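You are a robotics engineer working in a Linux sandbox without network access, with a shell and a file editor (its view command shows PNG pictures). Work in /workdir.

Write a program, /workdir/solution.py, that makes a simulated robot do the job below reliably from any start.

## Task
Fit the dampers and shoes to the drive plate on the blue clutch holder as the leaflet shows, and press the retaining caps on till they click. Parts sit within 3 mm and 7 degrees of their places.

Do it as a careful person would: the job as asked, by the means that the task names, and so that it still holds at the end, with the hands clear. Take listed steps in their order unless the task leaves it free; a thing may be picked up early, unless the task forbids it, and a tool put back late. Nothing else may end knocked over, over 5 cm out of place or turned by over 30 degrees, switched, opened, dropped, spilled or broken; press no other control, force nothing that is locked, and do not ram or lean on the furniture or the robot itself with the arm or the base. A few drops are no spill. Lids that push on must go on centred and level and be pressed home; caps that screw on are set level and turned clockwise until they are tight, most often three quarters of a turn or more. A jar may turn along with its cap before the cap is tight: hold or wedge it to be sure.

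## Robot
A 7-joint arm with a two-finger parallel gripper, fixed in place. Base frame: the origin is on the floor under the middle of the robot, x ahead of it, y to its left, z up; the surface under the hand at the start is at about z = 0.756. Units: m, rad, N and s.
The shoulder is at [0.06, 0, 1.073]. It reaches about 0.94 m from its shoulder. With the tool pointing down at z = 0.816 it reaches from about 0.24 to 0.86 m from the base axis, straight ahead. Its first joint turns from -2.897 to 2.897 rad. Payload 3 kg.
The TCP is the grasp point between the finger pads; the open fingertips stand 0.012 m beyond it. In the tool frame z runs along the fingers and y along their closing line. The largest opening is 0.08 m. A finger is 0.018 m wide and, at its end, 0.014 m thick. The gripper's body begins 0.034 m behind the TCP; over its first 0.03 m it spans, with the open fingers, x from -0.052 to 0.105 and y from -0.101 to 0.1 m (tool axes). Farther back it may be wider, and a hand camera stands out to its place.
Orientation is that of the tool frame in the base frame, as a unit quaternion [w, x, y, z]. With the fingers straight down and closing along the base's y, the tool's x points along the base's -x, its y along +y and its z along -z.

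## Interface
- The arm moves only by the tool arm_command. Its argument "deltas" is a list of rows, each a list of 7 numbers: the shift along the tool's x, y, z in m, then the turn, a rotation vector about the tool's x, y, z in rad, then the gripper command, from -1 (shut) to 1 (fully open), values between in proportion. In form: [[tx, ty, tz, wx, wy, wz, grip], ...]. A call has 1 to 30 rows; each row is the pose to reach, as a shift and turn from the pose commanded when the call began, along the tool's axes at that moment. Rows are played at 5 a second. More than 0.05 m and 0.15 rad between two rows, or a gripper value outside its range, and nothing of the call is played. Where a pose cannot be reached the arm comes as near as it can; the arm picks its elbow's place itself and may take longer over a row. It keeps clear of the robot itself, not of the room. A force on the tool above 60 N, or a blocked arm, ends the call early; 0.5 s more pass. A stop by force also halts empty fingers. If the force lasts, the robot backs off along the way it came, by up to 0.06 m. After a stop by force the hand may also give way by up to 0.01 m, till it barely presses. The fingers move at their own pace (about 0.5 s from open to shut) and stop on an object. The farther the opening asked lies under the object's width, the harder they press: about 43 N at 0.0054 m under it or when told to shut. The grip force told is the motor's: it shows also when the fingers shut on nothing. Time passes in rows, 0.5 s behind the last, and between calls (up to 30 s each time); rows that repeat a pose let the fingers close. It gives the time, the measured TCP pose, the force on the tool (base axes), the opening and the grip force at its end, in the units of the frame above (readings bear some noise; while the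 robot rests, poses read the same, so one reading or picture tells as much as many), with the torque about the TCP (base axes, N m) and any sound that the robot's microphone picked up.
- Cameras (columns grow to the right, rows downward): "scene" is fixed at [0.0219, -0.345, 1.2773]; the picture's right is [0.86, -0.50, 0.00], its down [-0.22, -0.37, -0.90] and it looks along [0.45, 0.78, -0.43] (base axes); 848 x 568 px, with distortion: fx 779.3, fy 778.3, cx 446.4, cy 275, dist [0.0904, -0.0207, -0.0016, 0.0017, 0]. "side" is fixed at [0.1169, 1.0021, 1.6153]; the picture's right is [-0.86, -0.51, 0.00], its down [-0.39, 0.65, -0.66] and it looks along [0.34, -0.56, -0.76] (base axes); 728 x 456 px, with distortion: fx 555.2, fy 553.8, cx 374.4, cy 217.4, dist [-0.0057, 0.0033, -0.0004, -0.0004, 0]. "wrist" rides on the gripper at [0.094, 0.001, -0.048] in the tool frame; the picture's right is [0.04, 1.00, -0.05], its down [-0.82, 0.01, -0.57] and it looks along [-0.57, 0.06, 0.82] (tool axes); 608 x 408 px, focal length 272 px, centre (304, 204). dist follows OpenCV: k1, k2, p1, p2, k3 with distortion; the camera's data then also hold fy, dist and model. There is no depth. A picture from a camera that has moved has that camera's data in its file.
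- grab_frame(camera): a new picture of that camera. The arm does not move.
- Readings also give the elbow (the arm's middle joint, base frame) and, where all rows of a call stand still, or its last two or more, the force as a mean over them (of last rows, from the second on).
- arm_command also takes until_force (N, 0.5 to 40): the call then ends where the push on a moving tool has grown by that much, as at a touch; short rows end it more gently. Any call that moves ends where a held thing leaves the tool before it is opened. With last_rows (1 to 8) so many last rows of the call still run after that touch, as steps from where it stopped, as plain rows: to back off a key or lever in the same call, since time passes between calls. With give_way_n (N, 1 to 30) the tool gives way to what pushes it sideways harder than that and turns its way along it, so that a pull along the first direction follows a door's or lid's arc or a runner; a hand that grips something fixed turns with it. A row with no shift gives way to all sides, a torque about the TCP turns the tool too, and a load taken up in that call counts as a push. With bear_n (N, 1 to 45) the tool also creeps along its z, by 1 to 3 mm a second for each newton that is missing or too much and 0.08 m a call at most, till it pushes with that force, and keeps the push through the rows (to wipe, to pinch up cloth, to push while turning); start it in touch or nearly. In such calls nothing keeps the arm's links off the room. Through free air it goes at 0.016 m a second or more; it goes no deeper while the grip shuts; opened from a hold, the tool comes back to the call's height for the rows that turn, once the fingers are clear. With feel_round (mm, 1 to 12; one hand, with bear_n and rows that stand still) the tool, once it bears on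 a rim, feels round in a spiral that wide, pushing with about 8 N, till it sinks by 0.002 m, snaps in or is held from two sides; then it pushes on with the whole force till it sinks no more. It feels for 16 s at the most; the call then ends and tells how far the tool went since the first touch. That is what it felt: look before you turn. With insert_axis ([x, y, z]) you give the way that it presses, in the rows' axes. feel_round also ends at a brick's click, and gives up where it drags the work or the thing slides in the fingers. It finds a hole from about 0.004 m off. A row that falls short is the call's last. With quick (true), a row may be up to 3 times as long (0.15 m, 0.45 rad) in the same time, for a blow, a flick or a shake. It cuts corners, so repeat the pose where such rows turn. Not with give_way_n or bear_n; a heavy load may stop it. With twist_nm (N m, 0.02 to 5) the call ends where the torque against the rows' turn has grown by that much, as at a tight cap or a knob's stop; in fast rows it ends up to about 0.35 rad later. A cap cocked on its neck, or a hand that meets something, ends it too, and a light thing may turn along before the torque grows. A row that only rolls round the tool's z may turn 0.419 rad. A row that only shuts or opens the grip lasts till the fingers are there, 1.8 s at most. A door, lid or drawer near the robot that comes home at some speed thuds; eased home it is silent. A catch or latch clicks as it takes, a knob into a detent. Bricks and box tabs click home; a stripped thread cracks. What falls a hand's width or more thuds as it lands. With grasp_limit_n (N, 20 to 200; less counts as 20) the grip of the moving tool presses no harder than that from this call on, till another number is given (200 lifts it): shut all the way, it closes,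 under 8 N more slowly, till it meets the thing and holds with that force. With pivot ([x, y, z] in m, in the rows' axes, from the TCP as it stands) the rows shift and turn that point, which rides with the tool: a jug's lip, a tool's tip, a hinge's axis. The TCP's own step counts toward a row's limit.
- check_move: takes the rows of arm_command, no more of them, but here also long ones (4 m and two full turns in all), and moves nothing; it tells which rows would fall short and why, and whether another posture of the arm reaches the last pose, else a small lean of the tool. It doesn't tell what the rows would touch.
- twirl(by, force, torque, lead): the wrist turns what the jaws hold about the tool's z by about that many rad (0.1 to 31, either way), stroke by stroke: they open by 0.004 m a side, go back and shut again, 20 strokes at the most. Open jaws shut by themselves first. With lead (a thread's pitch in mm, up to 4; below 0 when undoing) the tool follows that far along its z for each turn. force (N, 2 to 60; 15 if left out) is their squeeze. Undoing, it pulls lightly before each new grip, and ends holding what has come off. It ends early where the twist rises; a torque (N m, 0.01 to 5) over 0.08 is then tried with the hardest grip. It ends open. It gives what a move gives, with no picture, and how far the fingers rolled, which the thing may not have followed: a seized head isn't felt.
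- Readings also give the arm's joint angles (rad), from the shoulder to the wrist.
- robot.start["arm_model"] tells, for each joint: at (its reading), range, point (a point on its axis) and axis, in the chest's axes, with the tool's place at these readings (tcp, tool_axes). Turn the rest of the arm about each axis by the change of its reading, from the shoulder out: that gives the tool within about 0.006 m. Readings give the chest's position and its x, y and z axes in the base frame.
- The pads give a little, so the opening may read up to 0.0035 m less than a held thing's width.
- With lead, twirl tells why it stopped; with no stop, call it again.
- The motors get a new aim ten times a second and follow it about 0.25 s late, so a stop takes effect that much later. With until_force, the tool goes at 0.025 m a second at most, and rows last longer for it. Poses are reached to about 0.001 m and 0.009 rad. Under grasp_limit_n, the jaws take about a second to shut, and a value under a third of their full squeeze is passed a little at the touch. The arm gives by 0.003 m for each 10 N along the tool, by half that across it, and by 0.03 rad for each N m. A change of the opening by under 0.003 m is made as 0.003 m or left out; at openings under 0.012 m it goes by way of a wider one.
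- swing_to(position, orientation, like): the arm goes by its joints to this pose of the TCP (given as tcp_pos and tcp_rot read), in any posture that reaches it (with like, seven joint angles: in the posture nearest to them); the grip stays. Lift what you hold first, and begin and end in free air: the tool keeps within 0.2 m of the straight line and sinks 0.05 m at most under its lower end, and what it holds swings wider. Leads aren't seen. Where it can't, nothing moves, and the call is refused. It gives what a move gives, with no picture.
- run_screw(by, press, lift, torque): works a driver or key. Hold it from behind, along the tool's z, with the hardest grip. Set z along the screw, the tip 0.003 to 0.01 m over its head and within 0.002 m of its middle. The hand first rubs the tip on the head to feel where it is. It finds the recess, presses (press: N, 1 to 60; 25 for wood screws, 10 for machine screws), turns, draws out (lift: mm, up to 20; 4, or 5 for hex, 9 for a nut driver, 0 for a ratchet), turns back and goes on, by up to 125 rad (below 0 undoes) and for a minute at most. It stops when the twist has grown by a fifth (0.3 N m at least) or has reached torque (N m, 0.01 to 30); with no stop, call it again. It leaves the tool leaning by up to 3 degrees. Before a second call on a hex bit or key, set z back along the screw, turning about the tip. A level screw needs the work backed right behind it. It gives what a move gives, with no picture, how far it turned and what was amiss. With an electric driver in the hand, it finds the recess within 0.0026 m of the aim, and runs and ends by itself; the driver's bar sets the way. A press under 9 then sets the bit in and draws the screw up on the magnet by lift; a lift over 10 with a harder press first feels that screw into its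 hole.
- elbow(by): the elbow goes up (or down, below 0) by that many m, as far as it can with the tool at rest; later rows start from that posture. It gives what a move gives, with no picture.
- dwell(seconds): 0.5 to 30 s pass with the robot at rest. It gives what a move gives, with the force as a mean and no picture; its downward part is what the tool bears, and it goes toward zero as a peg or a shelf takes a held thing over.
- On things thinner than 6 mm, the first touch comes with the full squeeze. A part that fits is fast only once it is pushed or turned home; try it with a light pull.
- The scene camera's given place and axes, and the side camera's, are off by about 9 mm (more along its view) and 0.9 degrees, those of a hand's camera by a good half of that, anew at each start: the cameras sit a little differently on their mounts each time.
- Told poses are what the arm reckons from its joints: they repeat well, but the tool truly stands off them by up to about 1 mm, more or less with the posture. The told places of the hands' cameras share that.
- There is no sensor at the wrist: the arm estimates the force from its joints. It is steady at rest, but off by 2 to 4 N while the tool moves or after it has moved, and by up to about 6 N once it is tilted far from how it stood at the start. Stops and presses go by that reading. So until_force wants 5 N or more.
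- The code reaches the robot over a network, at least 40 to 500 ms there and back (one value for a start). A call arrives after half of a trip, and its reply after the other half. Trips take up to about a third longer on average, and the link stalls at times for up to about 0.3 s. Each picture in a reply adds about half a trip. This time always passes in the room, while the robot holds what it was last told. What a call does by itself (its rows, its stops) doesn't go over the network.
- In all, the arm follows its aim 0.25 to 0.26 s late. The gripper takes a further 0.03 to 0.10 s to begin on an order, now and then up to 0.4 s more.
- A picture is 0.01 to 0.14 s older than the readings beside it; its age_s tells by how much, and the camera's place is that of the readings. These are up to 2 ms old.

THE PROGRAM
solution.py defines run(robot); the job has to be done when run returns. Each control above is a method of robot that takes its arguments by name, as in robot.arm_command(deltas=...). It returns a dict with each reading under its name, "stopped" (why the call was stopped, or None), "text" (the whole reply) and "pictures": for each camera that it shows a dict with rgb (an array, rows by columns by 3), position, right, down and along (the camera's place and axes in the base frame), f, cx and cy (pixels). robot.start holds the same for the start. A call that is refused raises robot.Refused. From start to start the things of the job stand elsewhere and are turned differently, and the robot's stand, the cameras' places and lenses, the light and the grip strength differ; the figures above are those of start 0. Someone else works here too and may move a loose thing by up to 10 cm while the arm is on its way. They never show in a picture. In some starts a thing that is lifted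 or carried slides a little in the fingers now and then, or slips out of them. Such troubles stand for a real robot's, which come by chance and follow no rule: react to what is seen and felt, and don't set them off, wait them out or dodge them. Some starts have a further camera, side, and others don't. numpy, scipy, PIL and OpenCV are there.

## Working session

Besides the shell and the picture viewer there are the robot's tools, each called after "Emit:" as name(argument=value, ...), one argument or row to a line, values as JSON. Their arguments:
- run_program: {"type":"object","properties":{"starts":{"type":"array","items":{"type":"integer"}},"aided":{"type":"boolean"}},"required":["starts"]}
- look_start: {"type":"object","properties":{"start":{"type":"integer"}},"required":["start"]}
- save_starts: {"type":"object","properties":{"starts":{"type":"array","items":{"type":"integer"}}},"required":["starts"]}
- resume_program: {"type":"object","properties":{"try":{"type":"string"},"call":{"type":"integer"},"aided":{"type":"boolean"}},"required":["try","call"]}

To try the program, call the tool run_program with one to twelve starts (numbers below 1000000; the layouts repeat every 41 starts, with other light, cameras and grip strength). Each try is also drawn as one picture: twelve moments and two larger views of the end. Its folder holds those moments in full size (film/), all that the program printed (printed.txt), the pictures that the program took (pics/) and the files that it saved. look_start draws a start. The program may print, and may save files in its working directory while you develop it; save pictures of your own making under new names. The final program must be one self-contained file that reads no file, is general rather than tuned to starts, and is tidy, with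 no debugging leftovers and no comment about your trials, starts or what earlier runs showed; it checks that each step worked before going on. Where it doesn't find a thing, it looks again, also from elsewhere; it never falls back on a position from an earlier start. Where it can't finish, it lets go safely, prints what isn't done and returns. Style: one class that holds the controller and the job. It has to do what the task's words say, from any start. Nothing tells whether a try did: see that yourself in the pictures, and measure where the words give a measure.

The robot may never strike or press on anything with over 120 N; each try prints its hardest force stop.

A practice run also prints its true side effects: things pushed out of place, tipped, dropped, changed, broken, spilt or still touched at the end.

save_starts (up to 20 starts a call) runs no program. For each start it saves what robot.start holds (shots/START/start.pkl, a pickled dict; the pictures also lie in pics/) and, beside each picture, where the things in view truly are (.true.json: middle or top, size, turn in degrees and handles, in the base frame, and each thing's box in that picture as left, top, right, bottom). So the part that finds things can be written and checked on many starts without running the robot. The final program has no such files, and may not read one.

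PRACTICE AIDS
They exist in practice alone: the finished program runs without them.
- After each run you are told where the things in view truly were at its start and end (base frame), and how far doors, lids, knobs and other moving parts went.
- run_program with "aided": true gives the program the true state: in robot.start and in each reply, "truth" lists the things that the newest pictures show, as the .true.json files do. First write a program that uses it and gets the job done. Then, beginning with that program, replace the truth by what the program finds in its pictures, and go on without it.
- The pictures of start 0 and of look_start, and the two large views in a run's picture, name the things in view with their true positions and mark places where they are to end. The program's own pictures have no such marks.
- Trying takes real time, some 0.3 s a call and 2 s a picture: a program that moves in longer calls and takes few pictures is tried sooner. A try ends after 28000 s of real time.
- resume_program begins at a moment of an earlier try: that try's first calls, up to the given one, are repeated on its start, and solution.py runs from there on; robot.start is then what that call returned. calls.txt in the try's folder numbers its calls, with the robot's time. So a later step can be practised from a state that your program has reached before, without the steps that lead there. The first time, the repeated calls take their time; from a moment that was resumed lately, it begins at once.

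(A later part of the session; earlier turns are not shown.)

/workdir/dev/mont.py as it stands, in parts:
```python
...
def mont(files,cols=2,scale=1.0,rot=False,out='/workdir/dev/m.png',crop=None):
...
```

```bash
cd /workdir && ls && ls dev runs && cat dev/base.py && cat dev/cal.py
```

```text
dev
pics
runs
shots
solution.py
start0
dev:
base.py
cal.py
cal0.pkl
gather.py
geo.py
geo2.py
m.png
m1.png
mont.py
summ.py
t1.py
t2.py

runs:
004_start0
005_start0
006_start0
007_start0
008_start0
009_start1
009_start22
009_start28
009_start9
010_start0
010_start11
010_start12
010_start13
010_start15
010_start19
010_start2
010_start20
010_start4
010_start5
010_start6
010_start8
011_start21
011_start23
011_start27
011_start29
011_start30
011_start31
011_start32
011_start34
011_start35
011_start36
011_start39
011_start40
import numpy as np, cv2, pickle
from scipy.spatial.transform import Rotation as Rot
np.set_printoptions(precision=4,suppress=True,linewidth=200)
def q2R(q): return Rot.from_quat([q[1],q[2],q[3],q[0]]).as_matrix()
def R2q(R):
    x,y,z,w=Rot.from_matrix(R).as_quat(); return [w,x,y,z]
def down(yaw, pitch=0.0, roll=0.0):
    return Rot.from_euler('z',yaw,degrees=True).as_matrix()@np.diag([-1.,1,-1])@Rot.from_euler('YX',[pitch,roll],degrees=True).as_matrix()
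class B:
    def __init__(s,robot):
        s.r=robot; s.take(robot.start); s.g=1.0
        w=robot.start['pictures'].get('wrist')
        if w is None:
            w=robot.grab_frame(camera='wrist')['pictures']['wrist']
        s.cp=s.R.T@(np.array(w['position'])-s.p); s.cR=s.R.T@np.array([w['right'],w['down'],w['along']]).T
        s.log=[]; s.ap=s.p.copy(); s.aR=s.R.copy()
    def take(s,r):
        s.last=r; s.p=np.array(r['tcp_pos'],float); s.R=q2R(r['tcp_rot']); return r
    def move(s,p,R=None,g=None,step=0.04,rstep=0.13,hold=0,**kw):
        R=s.aR if R is None else R
        if g is not None: s.g=g
        p=np.array(p,float)
        while True:
            d=s.aR.T@(p-s.ap); w=Rot.from_matrix(s.aR.T@R).as_rotvec()
            n=max(1,int(np.ceil(max(np.linalg.norm(d)/step,np.linalg.norm(w)/rstep))))
            m=min(n,30-hold)
            rows=[list(d*k/n)+list(w*k/n)+[s.g] for k in range(1,m+1)]
            rows+= [rows[-1]]*hold
            s.take(s.r.arm_command(deltas=[[float(v) for v in r] for r in rows],**kw))
            s.ap=s.ap+s.aR@(d*m/n); s.aR=s.aR@Rot.from_rotvec(w*m/n).as_matrix()
            if s.last['stopped'] or 'out of reach' in s.last['text']:
                s.ap=s.p.copy(); s.aR=s.R.copy(); break
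            if m==n: break
        s.err=(s.p-p)*1000; s.rerr=Rot.from_matrix(s.R@R.T).as_rotvec()*1000
        return s.last
    def grip(s,w,n=1,**kw):
        s.g=w/0.04-1
        return s.take(s.r.arm_command(deltas=[[0,0,0,0,0,0,s.g]]*n,**kw))
    def view(s,target,dist,R):
        c=np.array(target)-R@s.cR[:,2]*dist
        return c-R@s.cp
    def snap(s,name,cam='wrist'):
        r=s.r.grab_frame(camera=cam); r['before']=s.last; r['after']=s.take(s.r.dwell(seconds=0.5))
        s.log.append((name,r))
        return r
    def say(s,t=''):
        r=s.last
        skip=('time_s','tcp_','contact_f','wrist_t','opening','grip_f','joint','elbow','chest','mean f')
        print(t,r['time_s'],s.p,'e',np.round((s.p-s.ap)*1000,1),np.round(Rot.from_matrix(s.R@s.aR.T).as_rotvec()*1000),'F',r['contact_force'],'T',r['wrist_torque'],'o',r['opening'],r['grip_force'],'|',[l[:28] if l.startswith('stopped in row') and 'as much as was asked' in l else l for l in r['text'].split('\n') if not l.startswith(skip)])
    def save(s): pickle.dump(s.log,open('log.pkl','wb'))
import numpy as np, cv2, pickle, time, itertools
from scipy.spatial.transform import Rotation as Rot
from scipy.optimize import least_squares
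np.set_printoptions(precision=4,suppress=True,linewidth=200)
def rv(w): return Rot.from_rotvec(w).as_matrix()
class View:
    fix=np.zeros(6); intr=np.array([0,-0.5,-0.5])
    def __init__(s,pic,opening=0.08):
        s.rgb=pic['rgb']; s.t0=np.array(pic['position'],float)
        s.R0=Rot.from_matrix(np.array([pic['right'],pic['down'],pic['along']]).T).as_matrix()
        s.f0=pic['f']; s.c0=np.array([pic['cx'],pic['cy']]); s.own=np.zeros(6)
        s.gray=cv2.cvtColor(s.rgb,cv2.COLOR_RGB2GRAY).astype(np.float32); s.upd()
    def upd(s):
        s.R=rv(s.own[3:])@s.R0@rv(View.fix[3:]); s.t=s.t0+s.R0@View.fix[:3]+s.own[:3]
        s.f=s.f0+View.intr[0]; s.c=s.c0+View.intr[1:3]
    def proj(s,P):
        c=(P-s.t)@s.R
        return c[...,:2]/np.maximum(c[...,2:],1e-3)*s.f+s.c
    def ray(s,uv):
        n=(uv-s.c)/s.f
        return np.concatenate([n,np.ones_like(n[...,:1])],-1)@s.R.T
    def back(s,uv,z):
        d=s.ray(uv); return s.t+d*((z-s.t[2])/d[...,2:])
    def sample(s,img,P):
        uv=s.proj(P).astype(np.float32)
        return cv2.remap(img,uv[...,0],uv[...,1],cv2.INTER_CUBIC)
def grid(c,z,half,res):
    a=np.arange(-half,half,res); X,Y=np.meshgrid(c[0]+a,c[1]+a)
    return np.dstack([X,Y,np.full_like(X,z)])
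def calibrate(V,c,z,own=False,intr=False):
    for res,rad,sc in [(0.0015,20,0.002),(0.0008,6,0.0005),(0.0007,4,0.0002)]:
        G=grid(c,z,0.2,res); O=[];M=[]
        for v in V:
            m=np.ones(v.gray.shape,np.float32); m[285:]=0
            d=G-v.t
            ok=(v.sample(m,G)>0.99)&(np.hypot(d[...,0],d[...,1])<1.6*-d[...,2])&(np.hypot(G[...,0]-c[0],G[...,1]-c[1])>0.07)
            o=np.log(np.maximum(v.sample(v.gray,G),0)+10); O.append(o-cv2.GaussianBlur(o,(0,0),6)); M.append(cv2.erode(ok.astype(np.uint8),np.ones((25,25)),borderValue=0))
        pairs=[]; h=11
        for i,j in itertools.combinations(range(len(V)),2):
            pts=cv2.goodFeaturesToTrack(O[i],60,0.01,12,mask=M[i]&M[j],blockSize=9)
            if pts is None: continue
            A=[];B=[]
            for x,y in pts.reshape(-1,2).astype(int):
                e=h+rad
                if min(x,y)<e or max(x,y)>=len(G)-e: continue
                r=cv2.matchTemplate(O[j][y-e:y+e+1,x-e:x+e+1],O[i][y-h:y+h+1,x-h:x+h+1],cv2.TM_CCOEFF_NORMED)
                _,pk,_,(u,w)=cv2.minMaxLoc(r)
                if pk<0.8 or not(0<u<2*rad and 0<w<2*rad): continue
                gx=np.array([r[w,u+1]-r[w,u-1],r[w+1,u]-r[w-1,u]])/2
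                xy=(r[w+1,u+1]+r[w-1,u-1]-r[w+1,u-1]-r[w-1,u+1])/4
                Hs=np.array([[r[w,u+1]+r[w,u-1]-2*pk,xy],[xy,r[w+1,u]+r[w-1,u]-2*pk]])
                dd=-np.linalg.solve(Hs,gx)
                if abs(dd).max()>1: continue
                A.append(G[y,x]); B.append(G[y,x]+res*np.array([u-rad+dd[0],w-rad+dd[1],0]))
            if A: pairs.append((i,V[i].proj(np.array(A)),j,V[j].proj(np.array(B))))
        last=sc<0.0003
        def f(x):
            View.fix=x[:6]*1e-3
            if intr and last: View.intr=x[7:10]
            for k,v in enumerate(V):
                if own and last: v.own=x[10+6*k:16+6*k]*1e-3
                v.upd()
            r=np.concatenate([(V[i].back(a,z+x[6]*1e-3)-V[j].back(b,z+x[6]*1e-3))[:,:2] for i,a,j,b in pairs])/sc
            n=np.sum(r**2,1,keepdims=True)+1e-12
            f.r=np.sqrt(n)*sc*1000
            return np.r_[(r*np.sqrt(np.log1p(n)/n)).ravel(),x[:3]/5,x[3:6]/10,(x[10:].reshape(-1,6)/[.3,.3,.3,1.5,1.5,1.5]).ravel(),(x[7:10]-[0,-.5,-.5])/10]
        x=least_squares(f,np.r_[View.fix*1e3,0,View.intr,np.zeros(6*len(V) if own and last else 0)],diff_step=None).x; f(x); z+=x[6]*1e-3
        print(len(f.r),'med %.3f'%np.median(f.r),View.fix*1000,'z %.4f'%z,View.intr)
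    if own:
        for v in V: print('   ',np.round(v.own*1000,2))
    return z
if __name__=='__main__':
    L=pickle.load(open('runs/006_start0/log.pkl','rb'))
    V=[View(r['pictures']['wrist']) for n,r in L if n=='H']
    t=time.time(); z=calibrate(V,[0.424,0.302],0.765); print(time.time()-t)
    z=calibrate(V,[0.424,0.302],z,own=True,intr=True); print(time.time()-t)
    pickle.dump((View.fix,View.intr,[v.own for v in V],z),open('dev/cal0.pkl','wb'))
```

```bash
cd /workdir && cat dev/geo.py && cat dev/geo2.py && cat dev/gather.py && cat dev/mont.py && cat dev/summ.py
```

```text
import sys; sys.path.insert(0,'dev')
from cal import *
from mont import mont
from scipy.ndimage import map_coordinates, gaussian_filter1d
A=np.linspace(0,2*np.pi,48,endpoint=False)
def ring(r,z,c=(0,0),A=A): return np.c_[c[0]+r*np.cos(A),c[1]+r*np.sin(A),np.full(len(A),z)]
def lathe(prof,c=(0,0),A=A): return np.vstack([ring(r,z,c,A) for r,z in prof])
def samples(v,P,kind,step=2.0):
    uv=v.proj(P)
    if kind=='hull':
        idx=cv2.convexHull(uv.astype(np.float32),returnPoints=False).ravel(); idx=np.r_[idx,idx[0]]
    elif kind=='loop': idx=np.r_[np.arange(len(P)),0]
    else: idx=np.arange(len(P))
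    seg=np.diff(uv[idx],axis=0); l=np.linalg.norm(seg,axis=1)+1e-9; cum=np.r_[0,np.cumsum(l)]
    s=np.arange(step/2,cum[-1],step); k=np.searchsorted(cum,s)-1; w=(s-cum[k])/l[k]
    n=np.c_[seg[k,1],-seg[k,0]]/l[k,None]
    return idx[k],idx[k+1],w[:,None],n
def search(v,uv,n,sig):
    L=int(np.ceil(2.5*sig))+2; s=np.arange(-L,L+.01,0.25)
    q=(uv[:,None]+s[None,:,None]*n[:,None]).astype(np.float32)
    pr=cv2.remap(cv2.GaussianBlur(v.rgb.astype(np.float32),(0,0),0.6),q[...,0],q[...,1],cv2.INTER_LANCZOS4)
    g=np.linalg.norm(gaussian_filter1d(pr,2,axis=1,order=1),axis=2)*4/np.sqrt(3)
    pk=np.zeros_like(g); pk[:,1:-1]=g[:,1:-1]*((g[:,1:-1]>g[:,2:])&(g[:,1:-1]>=g[:,:-2]))
    k=np.argmax(np.sqrt(pk)*np.exp(-s**2/2/sig**2),1).clip(1,len(s)-2); i=np.arange(len(k))
    a,b,c=g[i,k-1],g[i,k],g[i,k+1]
    off=s[k]+0.25*np.clip(0.5*(a-c)/(a+c-2*b-1e-9),-1,1)
    ins=(uv[:,0]>5)&(uv[:,0]<602)&(uv[:,1]>5)&(uv[:,1]<290)
    return off,b**2/(b**2+36)*ins
def fit(V,model,x,sigs,own=True,prior=None):
    x=np.array(x,float); nx=len(x); o=np.concatenate([v.own*1e3 for v in V])
    for sig in sigs:
        M=model(x); D=[]
        for v in V:
            d=[]
            for P,kind in M:
                a,b,w,n=samples(v,P,kind); uv=v.proj(P[a]*(1-w)+P[b]*w)
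                off,wt=search(v,uv,n,sig); d.append((a,b,w,n,uv+n*off[:,None],np.sqrt(wt/(1+(off/(sig*0.6))**2)**2)))
            D.append(d)
        def f(y):
            M=model(y[:nx]); r=[]
            for k,(v,d) in enumerate(zip(V,D)):
                if len(y)>nx: v.own=y[nx+6*k:nx+6*k+6]*1e-3; v.upd()
                for (P,kind),(a,b,w,n,t,wt) in zip(M,d): r.append(np.sum((v.proj(P[a]*(1-w)+P[b]*w)-t)*n,1)*wt)
            f.r=np.concatenate(r)
            return np.r_[f.r/0.6,(y[nx:].reshape(-1,6)/[.3,.3,.3,1.5,1.5,1.5]).ravel(),(y[:nx]-x)*0.3]
        y=least_squares(f,np.r_[x,o] if own and sig<2 else x,max_nfev=3,method='trf').x; f(y); x=y[:nx]
        if len(y)>nx: o=y[nx:]
    print('rms',np.sqrt(np.mean(f.r**2)))
    return x
def draw(v,M,k=4,pad=15):
    al=np.vstack([v.proj(P) for P,_ in M]); lo=np.maximum(al.min(0)-pad,0).astype(int); hi=(al.max(0)+pad).astype(int)
    im=(255*(v.rgb[lo[1]:hi[1],lo[0]:hi[0],::-1]/255.)**0.7).astype(np.uint8)
    im=cv2.resize(im,None,fx=k,fy=k,interpolation=cv2.INTER_CUBIC)
    for P,kind in M:
        a,b,w,n=samples(v,P,kind)
        for p in (v.proj(P[a]*(1-w)+P[b]*w)-lo+.5)*k-.5: cv2.circle(im,tuple(np.round(p).astype(int).tolist()),1,(0,0,255),-1)
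    return im
def place(M,t,R): return [(P@R.T*1e-3+np.array(t)*1e-3,k) for P,k in M]
def pol(r,a): return r*np.array([np.cos(np.radians(a)),np.sin(np.radians(a))])
def holder(x):
    X,Y,Z,yaw,Rp,R1,r1,h1,R2,a2,r2,h2,rh,hh,c1,c2=x
    M=[(ring(Rp,0,A=np.linspace(0,2*np.pi,120,endpoint=False)),'loop'),(ring(rh,hh),'loop')]
    for k in range(3):
        M.append((lathe([(r1,0),(r1,h1-c1),(r1-c1,h1)],pol(R1,120*k)),'hull'))
        M.append((lathe([(r2,0),(r2,h2-c2),(r2-c2,h2)],pol(R2,120*k+a2)),'hull'))
        M.append((ring(r1-c1,h1,pol(R1,120*k)),'loop')); M.append((ring(r2-c2,h2,pol(R2,120*k+a2)),'loop'))
    return place(M,[X,Y,Z],rv([0,0,np.radians(yaw)]))
if __name__=='__main__':
    L=pickle.load(open('runs/006_start0/log.pkl','rb'))
    View.fix,View.intr,own,z=pickle.load(open('dev/cal0.pkl','rb'))
    V=[View(r['pictures']['wrist']) for n,r in L if n=='H']
    for v,o in zip(V,own): v.own=o; v.upd()
    x=[424,302,796,40,54,43,4,23,40,72,2.7,11,12,23,1,.8]
    x=fit(V,holder,x,[5,4,3,2,2,1.5,1,1,.8,.8])
    print(dict(zip('X,Y,Z,yaw,Rp,R1,r1,h1,R2,a2,r2,h2,rh,hh,c1,c2'.split(','),np.round(x,2).tolist())))
    mont([draw(V[3],holder(x))],1,1,True)
import sys; sys.path.insert(0,'dev')
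from geo import *
def arc(r,a,b,z,c=(0,0),n=30): return ring(r,z,c,np.radians(np.linspace(a,b,n)))
names='X,Y,Z,yaw,h,ri,ro,rl,aend,rb,rp,rd,R2,a2,Rs,as_,rs,R1'.split(',')
def shoe(x):
    X,Y,Z,yaw,h,ri,ro,rl,aend,rb,rp,rd,R2,a2,Rs,as_,rs,R1=x
    M=[(arc(ri,10,aend,0),'open'),(arc(ro,12,aend,0),'open'),(arc(rl,20,aend-3,-1),'open'),(arc(rb,-160,10,0,(R1,0)),'open'),
       (np.array([[*pol(ri,aend),0],[*pol(ro,aend),0]]),'open'),
       (ring(rp,0,(R1,0)),'loop'),(ring(rd,0,pol(R2,a2)),'loop'),(ring(rs,0,pol(Rs,as_)),'loop')]
    M=[(P-[*pol(40,40),0],k) for P,k in M]
    return place(M,[X,Y,Z],rv([0,0,np.radians(yaw)]))
def damper(x):
    X,Y,Z,r,h,ri,c=x
    return place([(lathe([(r-.6,0),(r,.6),(r,h-.6),(r-.6,h)]),'hull'),(ring(ri,h),'loop')],[X,Y,Z],np.eye(3))
def cap(x):
    X,Y,Z,r,h,ri,c=x
    return place([(lathe([(r,0),(r,h-c),(ri,h)]),'hull'),(ring(ri,h),'loop')],[X,Y,Z],np.eye(3))
L=pickle.load(open('runs/006_start0/log.pkl','rb'))
View.fix,View.intr,own,z=pickle.load(open('dev/cal0.pkl','rb'))
V=[View(r['pictures']['wrist']) for n,r in L if n=='S']
x=[432,511,782,-25,14.5,30,50,52,92,11,4.3,6.8,39.07,72,39,38,1.8,42]
x=fit(V,shoe,x,[10,8,6,5,4,3,2,2,1.5,1,1,.8,.8])
print(dict(zip(names,np.round(x,2).tolist())))
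ims=[draw(V[k],shoe(x),2) for k in (0,1,2,3)]
V=[View(r['pictures']['wrist']) for n,r in L if n=='D']
x=fit(V,damper,[477,105,768,6.4,13,3,.6],[5,4,3,2,2,1.5,1,1,.8,.8]); print(x)
ims.append(draw(V[2],damper(x),6))
x=fit(V,cap,[511,96,768,7.4,11,5.4,2],[5,4,3,2,2,1.5,1,1,.8,.8]); print(x)
ims.append(draw(V[2],cap(x),6))
mont(ims,3,1,True)
import cv2, pickle
import numpy as np
from scipy.spatial.transform import Rotation
MM=1e-3
UP=np.array([0.,0,1]); SHOULDER=np.array([0.06,0,1.073])
def turn(v): return Rotation.from_rotvec(v).as_matrix()
def rotvec(R): return Rotation.from_matrix(R).as_rotvec()
def frame(p,R=np.eye(3)):
    T=np.eye(4); T[:3,:3]=R; T[:3,3]=p; return T
def hand(yaw,pitch=0.,roll=0.): return Rotation.from_euler('ZYX',[yaw,np.pi+pitch,roll]).as_matrix()
def heading(a): return np.stack([np.cos(a),np.sin(a),0*a],-1)
def azimuth(p): return np.arctan2(p[...,1]-SHOULDER[1],p[...,0]-SHOULDER[0])
def radius(p): return np.hypot(p[...,1]-SHOULDER[1],p[...,0]-SHOULDER[0])
inv=np.linalg.inv
class G:
    def __init__(s,robot):
        s.robot=robot; s.read(robot.start); s.aim=s.pose.copy(); s.log=[]; s.table=0.756
        pic=robot.start['pictures']['wrist']
        s.mount=inv(s.pose)@s.told(pic)
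    def told(s,pic): return frame(pic['position'],turn(rotvec(np.array([pic['right'],pic['down'],pic['along']]).T)))
    def read(s,r):
        s.last=r; w,x,y,z=r['tcp_rot']; s.pose=frame(r['tcp_pos'],Rotation.from_quat([x,y,z,w]).as_matrix())
    def move(s,T,hold=2):
        rel=inv(s.aim)@T; d=np.r_[rel[:3,3],rotvec(rel[:3,:3])]
        n=int(max(np.linalg.norm(d[:3])/0.04,np.linalg.norm(d[3:])/0.14))+1
        rows=[list(map(float,d*min(k,n)/n))+[1.0] for k in range(1,n+1+hold)]
        s.read(s.robot.arm_command(deltas=rows)); s.aim=T.copy()
        if s.last['stopped'] or 'out of reach' in s.last['text']:
            print('!!',s.last['stopped'],[l for l in s.last['text'].split('\n') if 'reach' in l]); s.aim=s.pose.copy()
    def snap(s,name):
        r=s.robot.grab_frame(camera='wrist'); pic=r['pictures']['wrist']
        s.log.append((name,{k:v for k,v in pic.items() if k!='rgb'},{k:v for k,v in s.last.items() if k not in('truth','pictures')})); s.truth=r['truth']
        return pic
    def spot(s,pic):
        T=s.told(pic); rgb=cv2.GaussianBlur(pic['rgb'].astype(np.float32),(0,0),1)+10
        blue=np.log(rgb[...,2]/rgb[...,0]); lum=np.log(rgb.mean(2))
        def at(img,P):
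            c=(P-T[:3,3])@T[:3,:3]; uv=(c[...,:2]/np.maximum(c[...,2:],1e-3)*pic['f']+[303.5,203.5]).astype(np.float32)
            return cv2.remap(img,uv[...,0],uv[...,1],cv2.INTER_LINEAR,borderValue=np.nan)
        a=np.arange(-0.6,0.6,0.006); X,Y=np.meshgrid(a+T[0,3],a+T[1,3]); C=np.dstack([X,Y,0*X+s.table])
        toward=np.arctan2(T[1,3]-Y,T[0,3]-X); ang=np.linspace(0,2*np.pi,12,endpoint=False)
        ring=np.median([np.max([at(blue,C+0.058*heading(toward+k)+z*UP) for z in (0.005,0.015)],0) for k in np.linspace(-.9,.9,7)],0)
        inner=[C+0.04*heading(toward+k)+0.038*UP for k in ang]
        outer=[C+0.078*heading(toward+k)+0.038*UP for k in ang[3:10]]
        dark=np.median([at(lum,p) for p in outer],0)-np.percentile([at(lum,p) for p in inner],80,0)
        ring-=np.maximum(np.median([at(blue,p) for p in outer],0),np.median([at(blue,p) for p in inner],0))
        sc=cv2.blur(np.nan_to_num(np.clip(ring,0,.6)*np.clip(dark,0,.6)/.36).astype(np.float32),(3,3))*(radius(C)<0.85)
        k=np.unravel_index(np.argmax(sc),sc.shape)
        return C[k],sc[k],sc[np.linalg.norm(C-C[k],axis=2)>0.08].max()
def run(robot):
    g=G(robot); sp=robot.start['pictures']['scene']; az0=azimuth(sp['position']+sp['along']*(g.table-sp['position'][2])/sp['along'][2]); z=g.table+0.28
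    for da in (-.7,0):
        a=az0+da
        g.move(frame(np.r_[(SHOULDER+0.48*heading(a))[:2],z],hand(a)))
        H,sc,sc2=g.spot(g.snap('find')); pass
    H=np.array([t for t in g.truth if t['name']=='clutch holder'][0]['centre']); H[2]=g.table
    a,r=azimuth(H),radius(H)
    for dr,pitch,ts in [(-0.05,0.15,[0.3,0.15,0,-0.15,-0.3]),(0.10,0,[-0.3,-0.15,0,0.15,0.3])]:
        for t in ts:
            b=a+t/r
            g.move(frame(np.r_[(SHOULDER+min(r+dr,0.66+dr)*heading(b))[:2],z],hand(b,pitch))); g.snap('survey')
    def view(P,R,d): 
        return frame(P-R@g.mount[:3,2]*d-R@g.mount[:3,3],R)
    g.move(frame(H+UP*0.25,hand(a)),0)
    for yaw,pitch,d in [(-1.5,0.1,0.15),(-0.8,0.4,0.17),(0,-0.15,0.14),(0,0.35,0.19),(0.8,0.0,0.14),(1.6,0.4,0.17),(2.4,0.15,0.15)]:
        g.move(view(H+0.04*UP,hand(a+yaw,pitch),d)); g.snap('cal')
    things=g.truth
    parts=[t for t in things if t['name'] in('clutch shoe','rubber damper','retaining cap')]
    seen=set()
    for i,t in sorted(enumerate(parts),key=lambda it:azimuth(np.array(it[1]['centre']))):
        P=np.array(t['centre']); low=t['foot_top_z'][0]<things[0]['foot_top_z'][0]+0.004
        if (t['name'],low) in seen and t['tilt']==0 and radius(P)<0.83: continue
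        seen.add((t['name'],low))
        b=azimuth(P); R=hand(b,0 if radius(P)<0.75 else -0.35 if radius(P)<0.83 else -0.6)
        hgt=0.09 if np.linalg.norm((P-H)[:2])>0.19 else 0.125
        for k,(fw,lat) in enumerate([(0.06,-0.045),(0.06,0.045)]):
            if radius(P)>0.83: fw=0.11; hgt=0.07
            T=frame(P-fw*heading(b)+lat*heading(b+np.pi/2)+hgt*UP-R@g.mount[:3,3],R)
            if k==0: g.move(frame(np.r_[T[:2,3],g.table+0.12],R),0)
            g.move(T); g.snap(f'part{i}')
        g.move(frame(np.r_[T[:2,3],g.table+0.12],R),0)
    pickle.dump((g.log,things,parts,g.mount),open('log.pkl','wb'))
import sys,cv2,numpy as np
def mont(files,cols=2,scale=1.0,rot=False,out='/workdir/dev/m.png',crop=None):
    ims=[]
    for f in files:
        im=cv2.imread(f) if isinstance(f,str) else f
        if crop: im=im[crop[1]:crop[3],crop[0]:crop[2]]
        if rot: im=cv2.rotate(im,cv2.ROTATE_180)
        im=cv2.resize(im,None,fx=scale,fy=scale,interpolation=cv2.INTER_CUBIC if scale>1 else cv2.INTER_AREA)
        if isinstance(f,str): cv2.putText(im,'/'.join(f.split('/')[-3::2]),(3,14),0,0.45,(255,0,255),1)
        ims.append(im)
    h=max(i.shape[0] for i in ims); w=max(i.shape[1] for i in ims)
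    ims=[np.pad(i,((0,h-i.shape[0]),(0,w-i.shape[1]),(0,0))) for i in ims]
    while len(ims)%cols: ims.append(np.zeros_like(ims[0]))
    cv2.imwrite(out,np.vstack([np.hstack(ims[i:i+cols]) for i in range(0,len(ims),cols)]))
if __name__=='__main__':
    mont(sys.argv[4:],int(sys.argv[1]),float(sys.argv[2]),sys.argv[3]=='1')
import pickle,json,glob,numpy as np
for s in range(43):
    d=pickle.load(open(f'shots/{s}/start.pkl','rb'))
    th={}
    for f in glob.glob(f'shots/{s}/pics/*.true.json'):
        for t in json.load(open(f))['things']:
            if 'centre' in t: th[(t['name'],tuple(t['centre']))]=t
            if 'size' not in t: print('   ??',t)
    w=d['pictures']['wrist']
    names={}
    for (n,c),t in th.items(): names.setdefault(n,[]).append(t)
    h=names['clutch holder'][0]
    out=f"{s} {list(d['pictures'])[2:]} f{w['f']} {w['rgb'].shape[:2]} {w.get('dist')} H{h['centre']} {h['size'][0]} "
    for n in ['clutch shoe','rubber damper','retaining cap']:
        out+=f" {n.split()[1]}:"+','.join(f"t{t.get('tilt')}r{np.hypot(*t['centre'][:2]):.2f}" for t in names.get(n,[]))
    sm=[t['centre'] for n in ['rubber damper','retaining cap'] for t in names[n]]
    sm=np.array(sm); D=np.linalg.norm(sm[:,None,:2]-sm[None,:,:2],axis=2)+np.eye(len(sm))
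    print(out,'mind %.3f'%D.min())
```

View /workdir/start0/pics/000_scene.png

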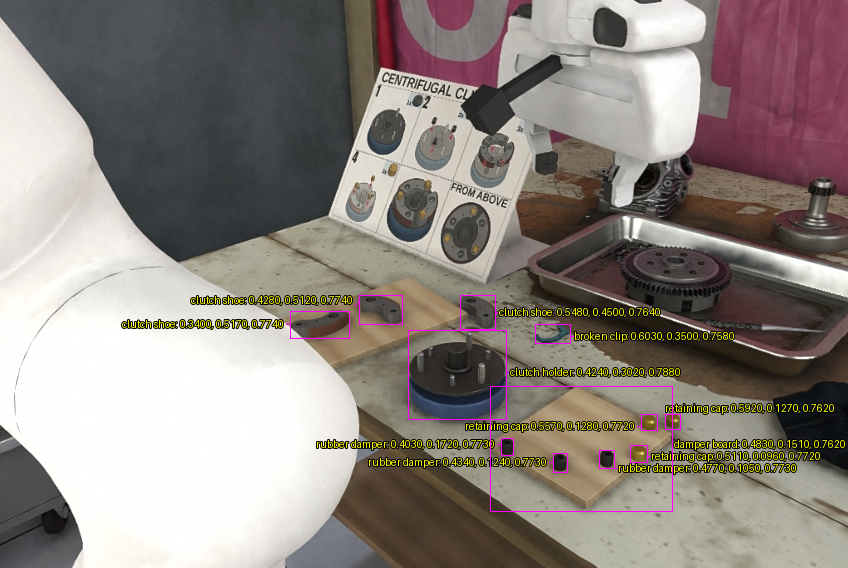

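```bash
cd /workdir && ls runs/010_start5 runs/010_start5/pics | head -70 && python -c "
import pickle,glob,sys
sys.path.insert(0,'dev')
from mont import mont
log,things,parts,mount=pickle.load(open('runs/010_start5/log.pkl','rb'))
print([l[0] for l in log]); print(log[3][1]); print(log[3][2]); print(mount)
for t in things: print(t)
fs=sorted(glob.glob('runs/010_start5/pics/*wrist.png'))[1:]
mont(fs[:12],3,0.8,True)
"
```

```text
runs/010_start5:
calls.txt
film
film.png
log.pkl
pics
printed.txt
solution.py

runs/010_start5/pics:
000_scene.json
000_scene.png
000_side.json
000_side.png
000_wrist.json
000_wrist.png
002_wrist.json
002_wrist.png
005_wrist.json
005_wrist.png
007_wrist.json
007_wrist.png
009_wrist.json
009_wrist.png
012_wrist.json
012_wrist.png
014_wrist.json
014_wrist.png
016_wrist.json
016_wrist.png
019_wrist.json
019_wrist.png
021_wrist.json
021_wrist.png
023_wrist.json
023_wrist.png
026_wrist.json
026_wrist.png
028_wrist.json
028_wrist.png
032_wrist.json
032_wrist.png
034_wrist.json
034_wrist.png
037_wrist.json
037_wrist.png
039_wrist.json
039_wrist.png
041_wrist.json
041_wrist.png
044_wrist.json
044_wrist.png
046_wrist.json
046_wrist.png
050_wrist.json
050_wrist.png
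052_wrist.json
052_wrist.png
057_wrist.json
057_wrist.png
059_wrist.json
059_wrist.png
064_wrist.json
064_wrist.png
066_wrist.json
066_wrist.png
071_wrist.json
071_wrist.png
073_wrist.json
073_wrist.png
['find', 'find', 'survey', 'survey', 'survey', 'survey', 'survey', 'survey', 'survey', 'survey', 'survey', 'survey', 'cal', 'cal', 'cal', 'cal', 'cal', 'cal', 'cal', 'part0', 'part0', 'part7', 'part7', 'part4', 'part4', 'part5', 'part5', 'part1', 'part1']
{'position': array([0.0944, 0.4249, 1.0936]), 'right': array([-0.9918,  0.1279,  0.0056]), 'down': array([0.1138, 0.8605, 0.4966]), 'along': array([ 0.0587,  0.4931, -0.868 ]), 'f': 234.0, 'cx': 304.0, 'cy': 204.0, 'age_s': 0.024}
{'stopped': None, 'text': "time_s: 9.5\ntcp_pos: [0.0971, 0.5049, 1.0364]\ntcp_rot: [-0.056, -0.679, 0.73, -0.051]\ncontact_force: [-2.5, -0.9, 0.5]\nmean force: [-2.25, -0.55, 0.42]\nwrist_torque: [0.15, -0.24, 0.05]\nopening: 0.08\ngrip_force: 0.0\njoint angles: [1.201, -0.003, 0.297, 2.136, 0.003, 1.161, -0.005]\nelbow: [0.0658, 0.0811, 1.389]\njoints allow a turn about the tool's z of: [1.92, -3.491]\nchest position: [0.0001, 0.0001, 1.0727]\nchest axes: [[1.0, 0.0, 0.0], [0.0, 1.0, 0.0], [0.0, 0.0, 1.0]]", 'time_s': 9.5, 'tcp_pos': [0.0971, 0.5049, 1.0364], 'tcp_rot': [-0.056, -0.679, 0.73, -0.051], 'contact_force': [-2.5, -0.9, 0.5], 'mean force': [-2.25, -0.55, 0.42], 'wrist_torque': [0.15, -0.24, 0.05], 'opening': 0.08, 'grip_force': 0.0, 'joint angles': [1.201, -0.003, 0.297, 2.136, 0.003, 1.161, -0.005], 'elbow': [0.0658, 0.0811, 1.389], "joints allow a turn about the tool's z of": [1.92, -3.491], 'chest position': [0.0001, 0.0001, 1.0727], 'chest axes': [[1.0, 0.0, 0.0], [0.0, 1.0, 0.0], [0.0, 0.0, 1.0]]}
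[[-0.05619978 -0.78137132 -0.62153073  0.08770631]
 [ 0.99834264 -0.05170521 -0.02526934 -0.00311419]
 [-0.01239164 -0.62192076  0.78298213 -0.04479369]
 [ 0.          0.          0.          1.        ]]
{'name': 'clutch holder', 'centre': [0.247, 0.524, 0.794], 'size': [0.122, 0.122, 0.067], 'yaw': -162.0, 'tilt': 0, 'foot_top_z': [0.76, 0.827]}
{'name': 'rubber damper', 'centre': [0.489, 0.57, 0.777], 'size': [0.014, 0.014, 0.014], 'yaw': -165.0, 'tilt': 0, 'foot_top_z': [0.77, 0.784]}
{'name': 'clutch shoe', 'centre': [0.096, 0.488, 0.778], 'size': [0.061, 0.07, 0.016], 'yaw': -156.0, 'tilt': 0, 'foot_top_z': [0.77, 0.786]}
{'name': 'rubber damper', 'centre': [0.43, 0.631, 0.777], 'size': [0.014, 0.014, 0.014], 'yaw': 109.0, 'tilt': 0, 'foot_top_z': [0.77, 0.784]}
{'name': 'clutch shoe', 'centre': [0.027, 0.676, 0.778], 'size': [0.061, 0.07, 0.016], 'yaw': -44.0, 'tilt': 0, 'foot_top_z': [0.77, 0.786]}
{'name': 'rubber damper', 'centre': [0.365, 0.529, 0.767], 'size': [0.014, 0.014, 0.014], 'yaw': 36.0, 'tilt': 0, 'foot_top_z': [0.76, 0.774]}
{'name': 'clutch shoe', 'centre': [0.128, 0.689, 0.775], 'size': [0.061, 0.07, 0.016], 'yaw': -19.0, 'tilt': 17, 'foot_top_z': [0.755, 0.795]}
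{'name': 'retaining cap', 'centre': [0.442, 0.554, 0.776], 'size': [0.016, 0.016, 0.012], 'yaw': 140.0, 'tilt': 0, 'foot_top_z': [0.77, 0.782]}
{'name': 'retaining cap', 'centre': [0.469, 0.573, 0.776], 'size': [0.016, 0.016, 0.012], 'yaw': -136.0, 'tilt': 0, 'foot_top_z': [0.77, 0.782]}
{'name': 'retaining cap', 'centre': [0.443, 0.664, 0.776], 'size': [0.016, 0.016, 0.012], 'yaw': -131.0, 'tilt': 0, 'foot_top_z': [0.77, 0.782]}
{'name': 'shoe board', 'centre': [0.054, 0.591, 0.765], 'size': [0.131, 0.219, 0.01], 'yaw': 2.0, 'tilt': 0, 'foot_top_z': [0.76, 0.77]}
{'name': 'damper board', 'centre': [0.453, 0.597, 0.765], 'size': [0.113, 0.15, 0.01], 'yaw': -7.0, 'tilt': 0, 'foot_top_z': [0.76, 0.77]}
{'name': 'broken clip', 'centre': [0.319, 0.737, 0.762], 'size': [0.029, 0.051, 0.003], 'yaw': -138.0, 'tilt': 180, 'foot_top_z': [0.76, 0.763]}
{'name': 'hand file', 'centre': [0.375, 0.916, 0.765], 'size': [0.241, 0.014, 0.005], 'yaw': 39.0, 'tilt': 0, 'foot_top_z': [0.762, 0.767]}
{'name': 'snap ring', 'centre': [0.261, 0.947, 0.8], 'size': [0.105, 0.105, 0.002], 'yaw': 52.0, 'tilt': 0, 'foot_top_z': [0.799, 0.801]}
{'name': 'ring gear', 'centre': [0.261, 0.947, 0.791], 'size': [0.137, 0.137, 0.015], 'yaw': 52.0, 'tilt': 0, 'foot_top_z': [0.783, 0.798]}
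```

View /workdir/dev/m.png

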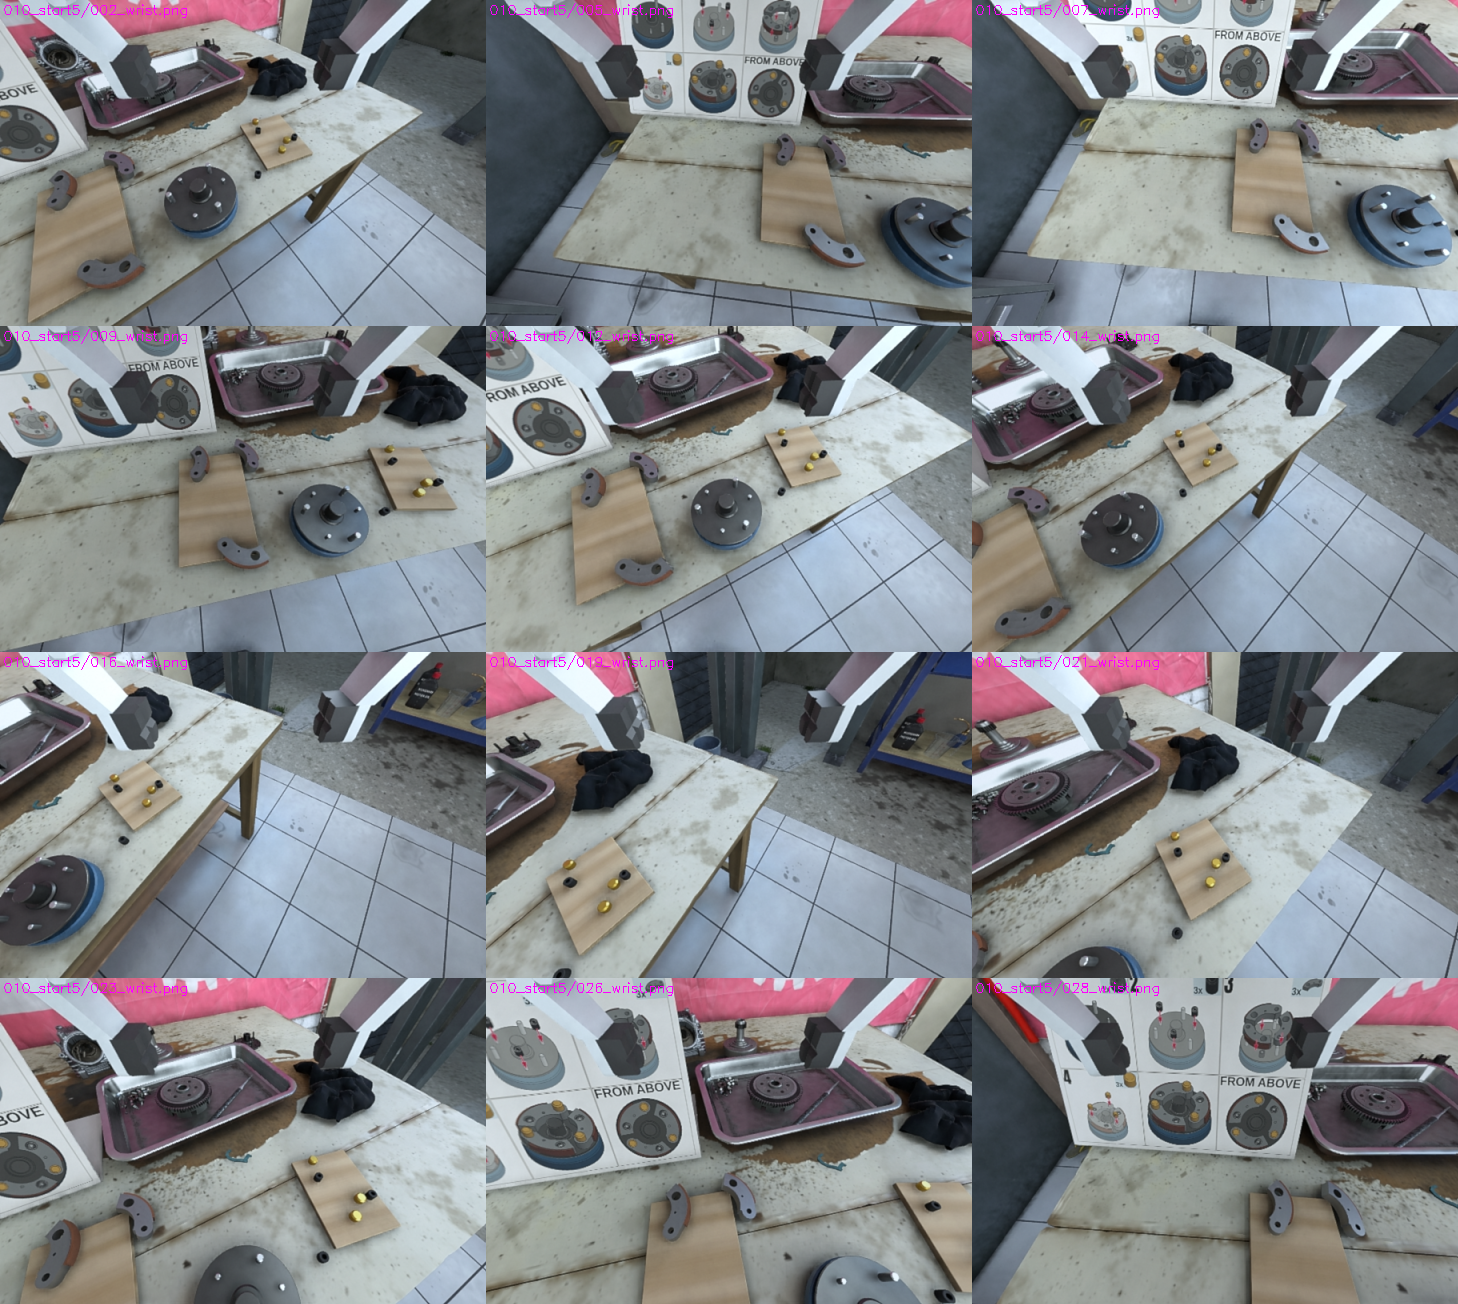

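```bash
cd /workdir && python -c "
import pickle,glob,sys,cv2
sys.path.insert(0,'dev')
from mont import mont
L=pickle.load(open('runs/008_start0/log.pkl','rb'))
print([n for n,r in L])
ims=[r['pictures']['wrist']['rgb'][...,::-1] for n,r in L if 'wrist' in r['pictures']]
mont(ims[:9],3,1.2,True,crop=(100,130,500,408))
"; tail -25 runs/011_start30/printed.txt | cut -c1-600
```

```text
['pre', 'held', 'above', 'after', 'pre', 'held', 'above', 'after', 'pre', 'held', 'above', 'after', 'pre', 'held', 'above', 'in', 'after', 'pre', 'held', 'above', 'after']
```

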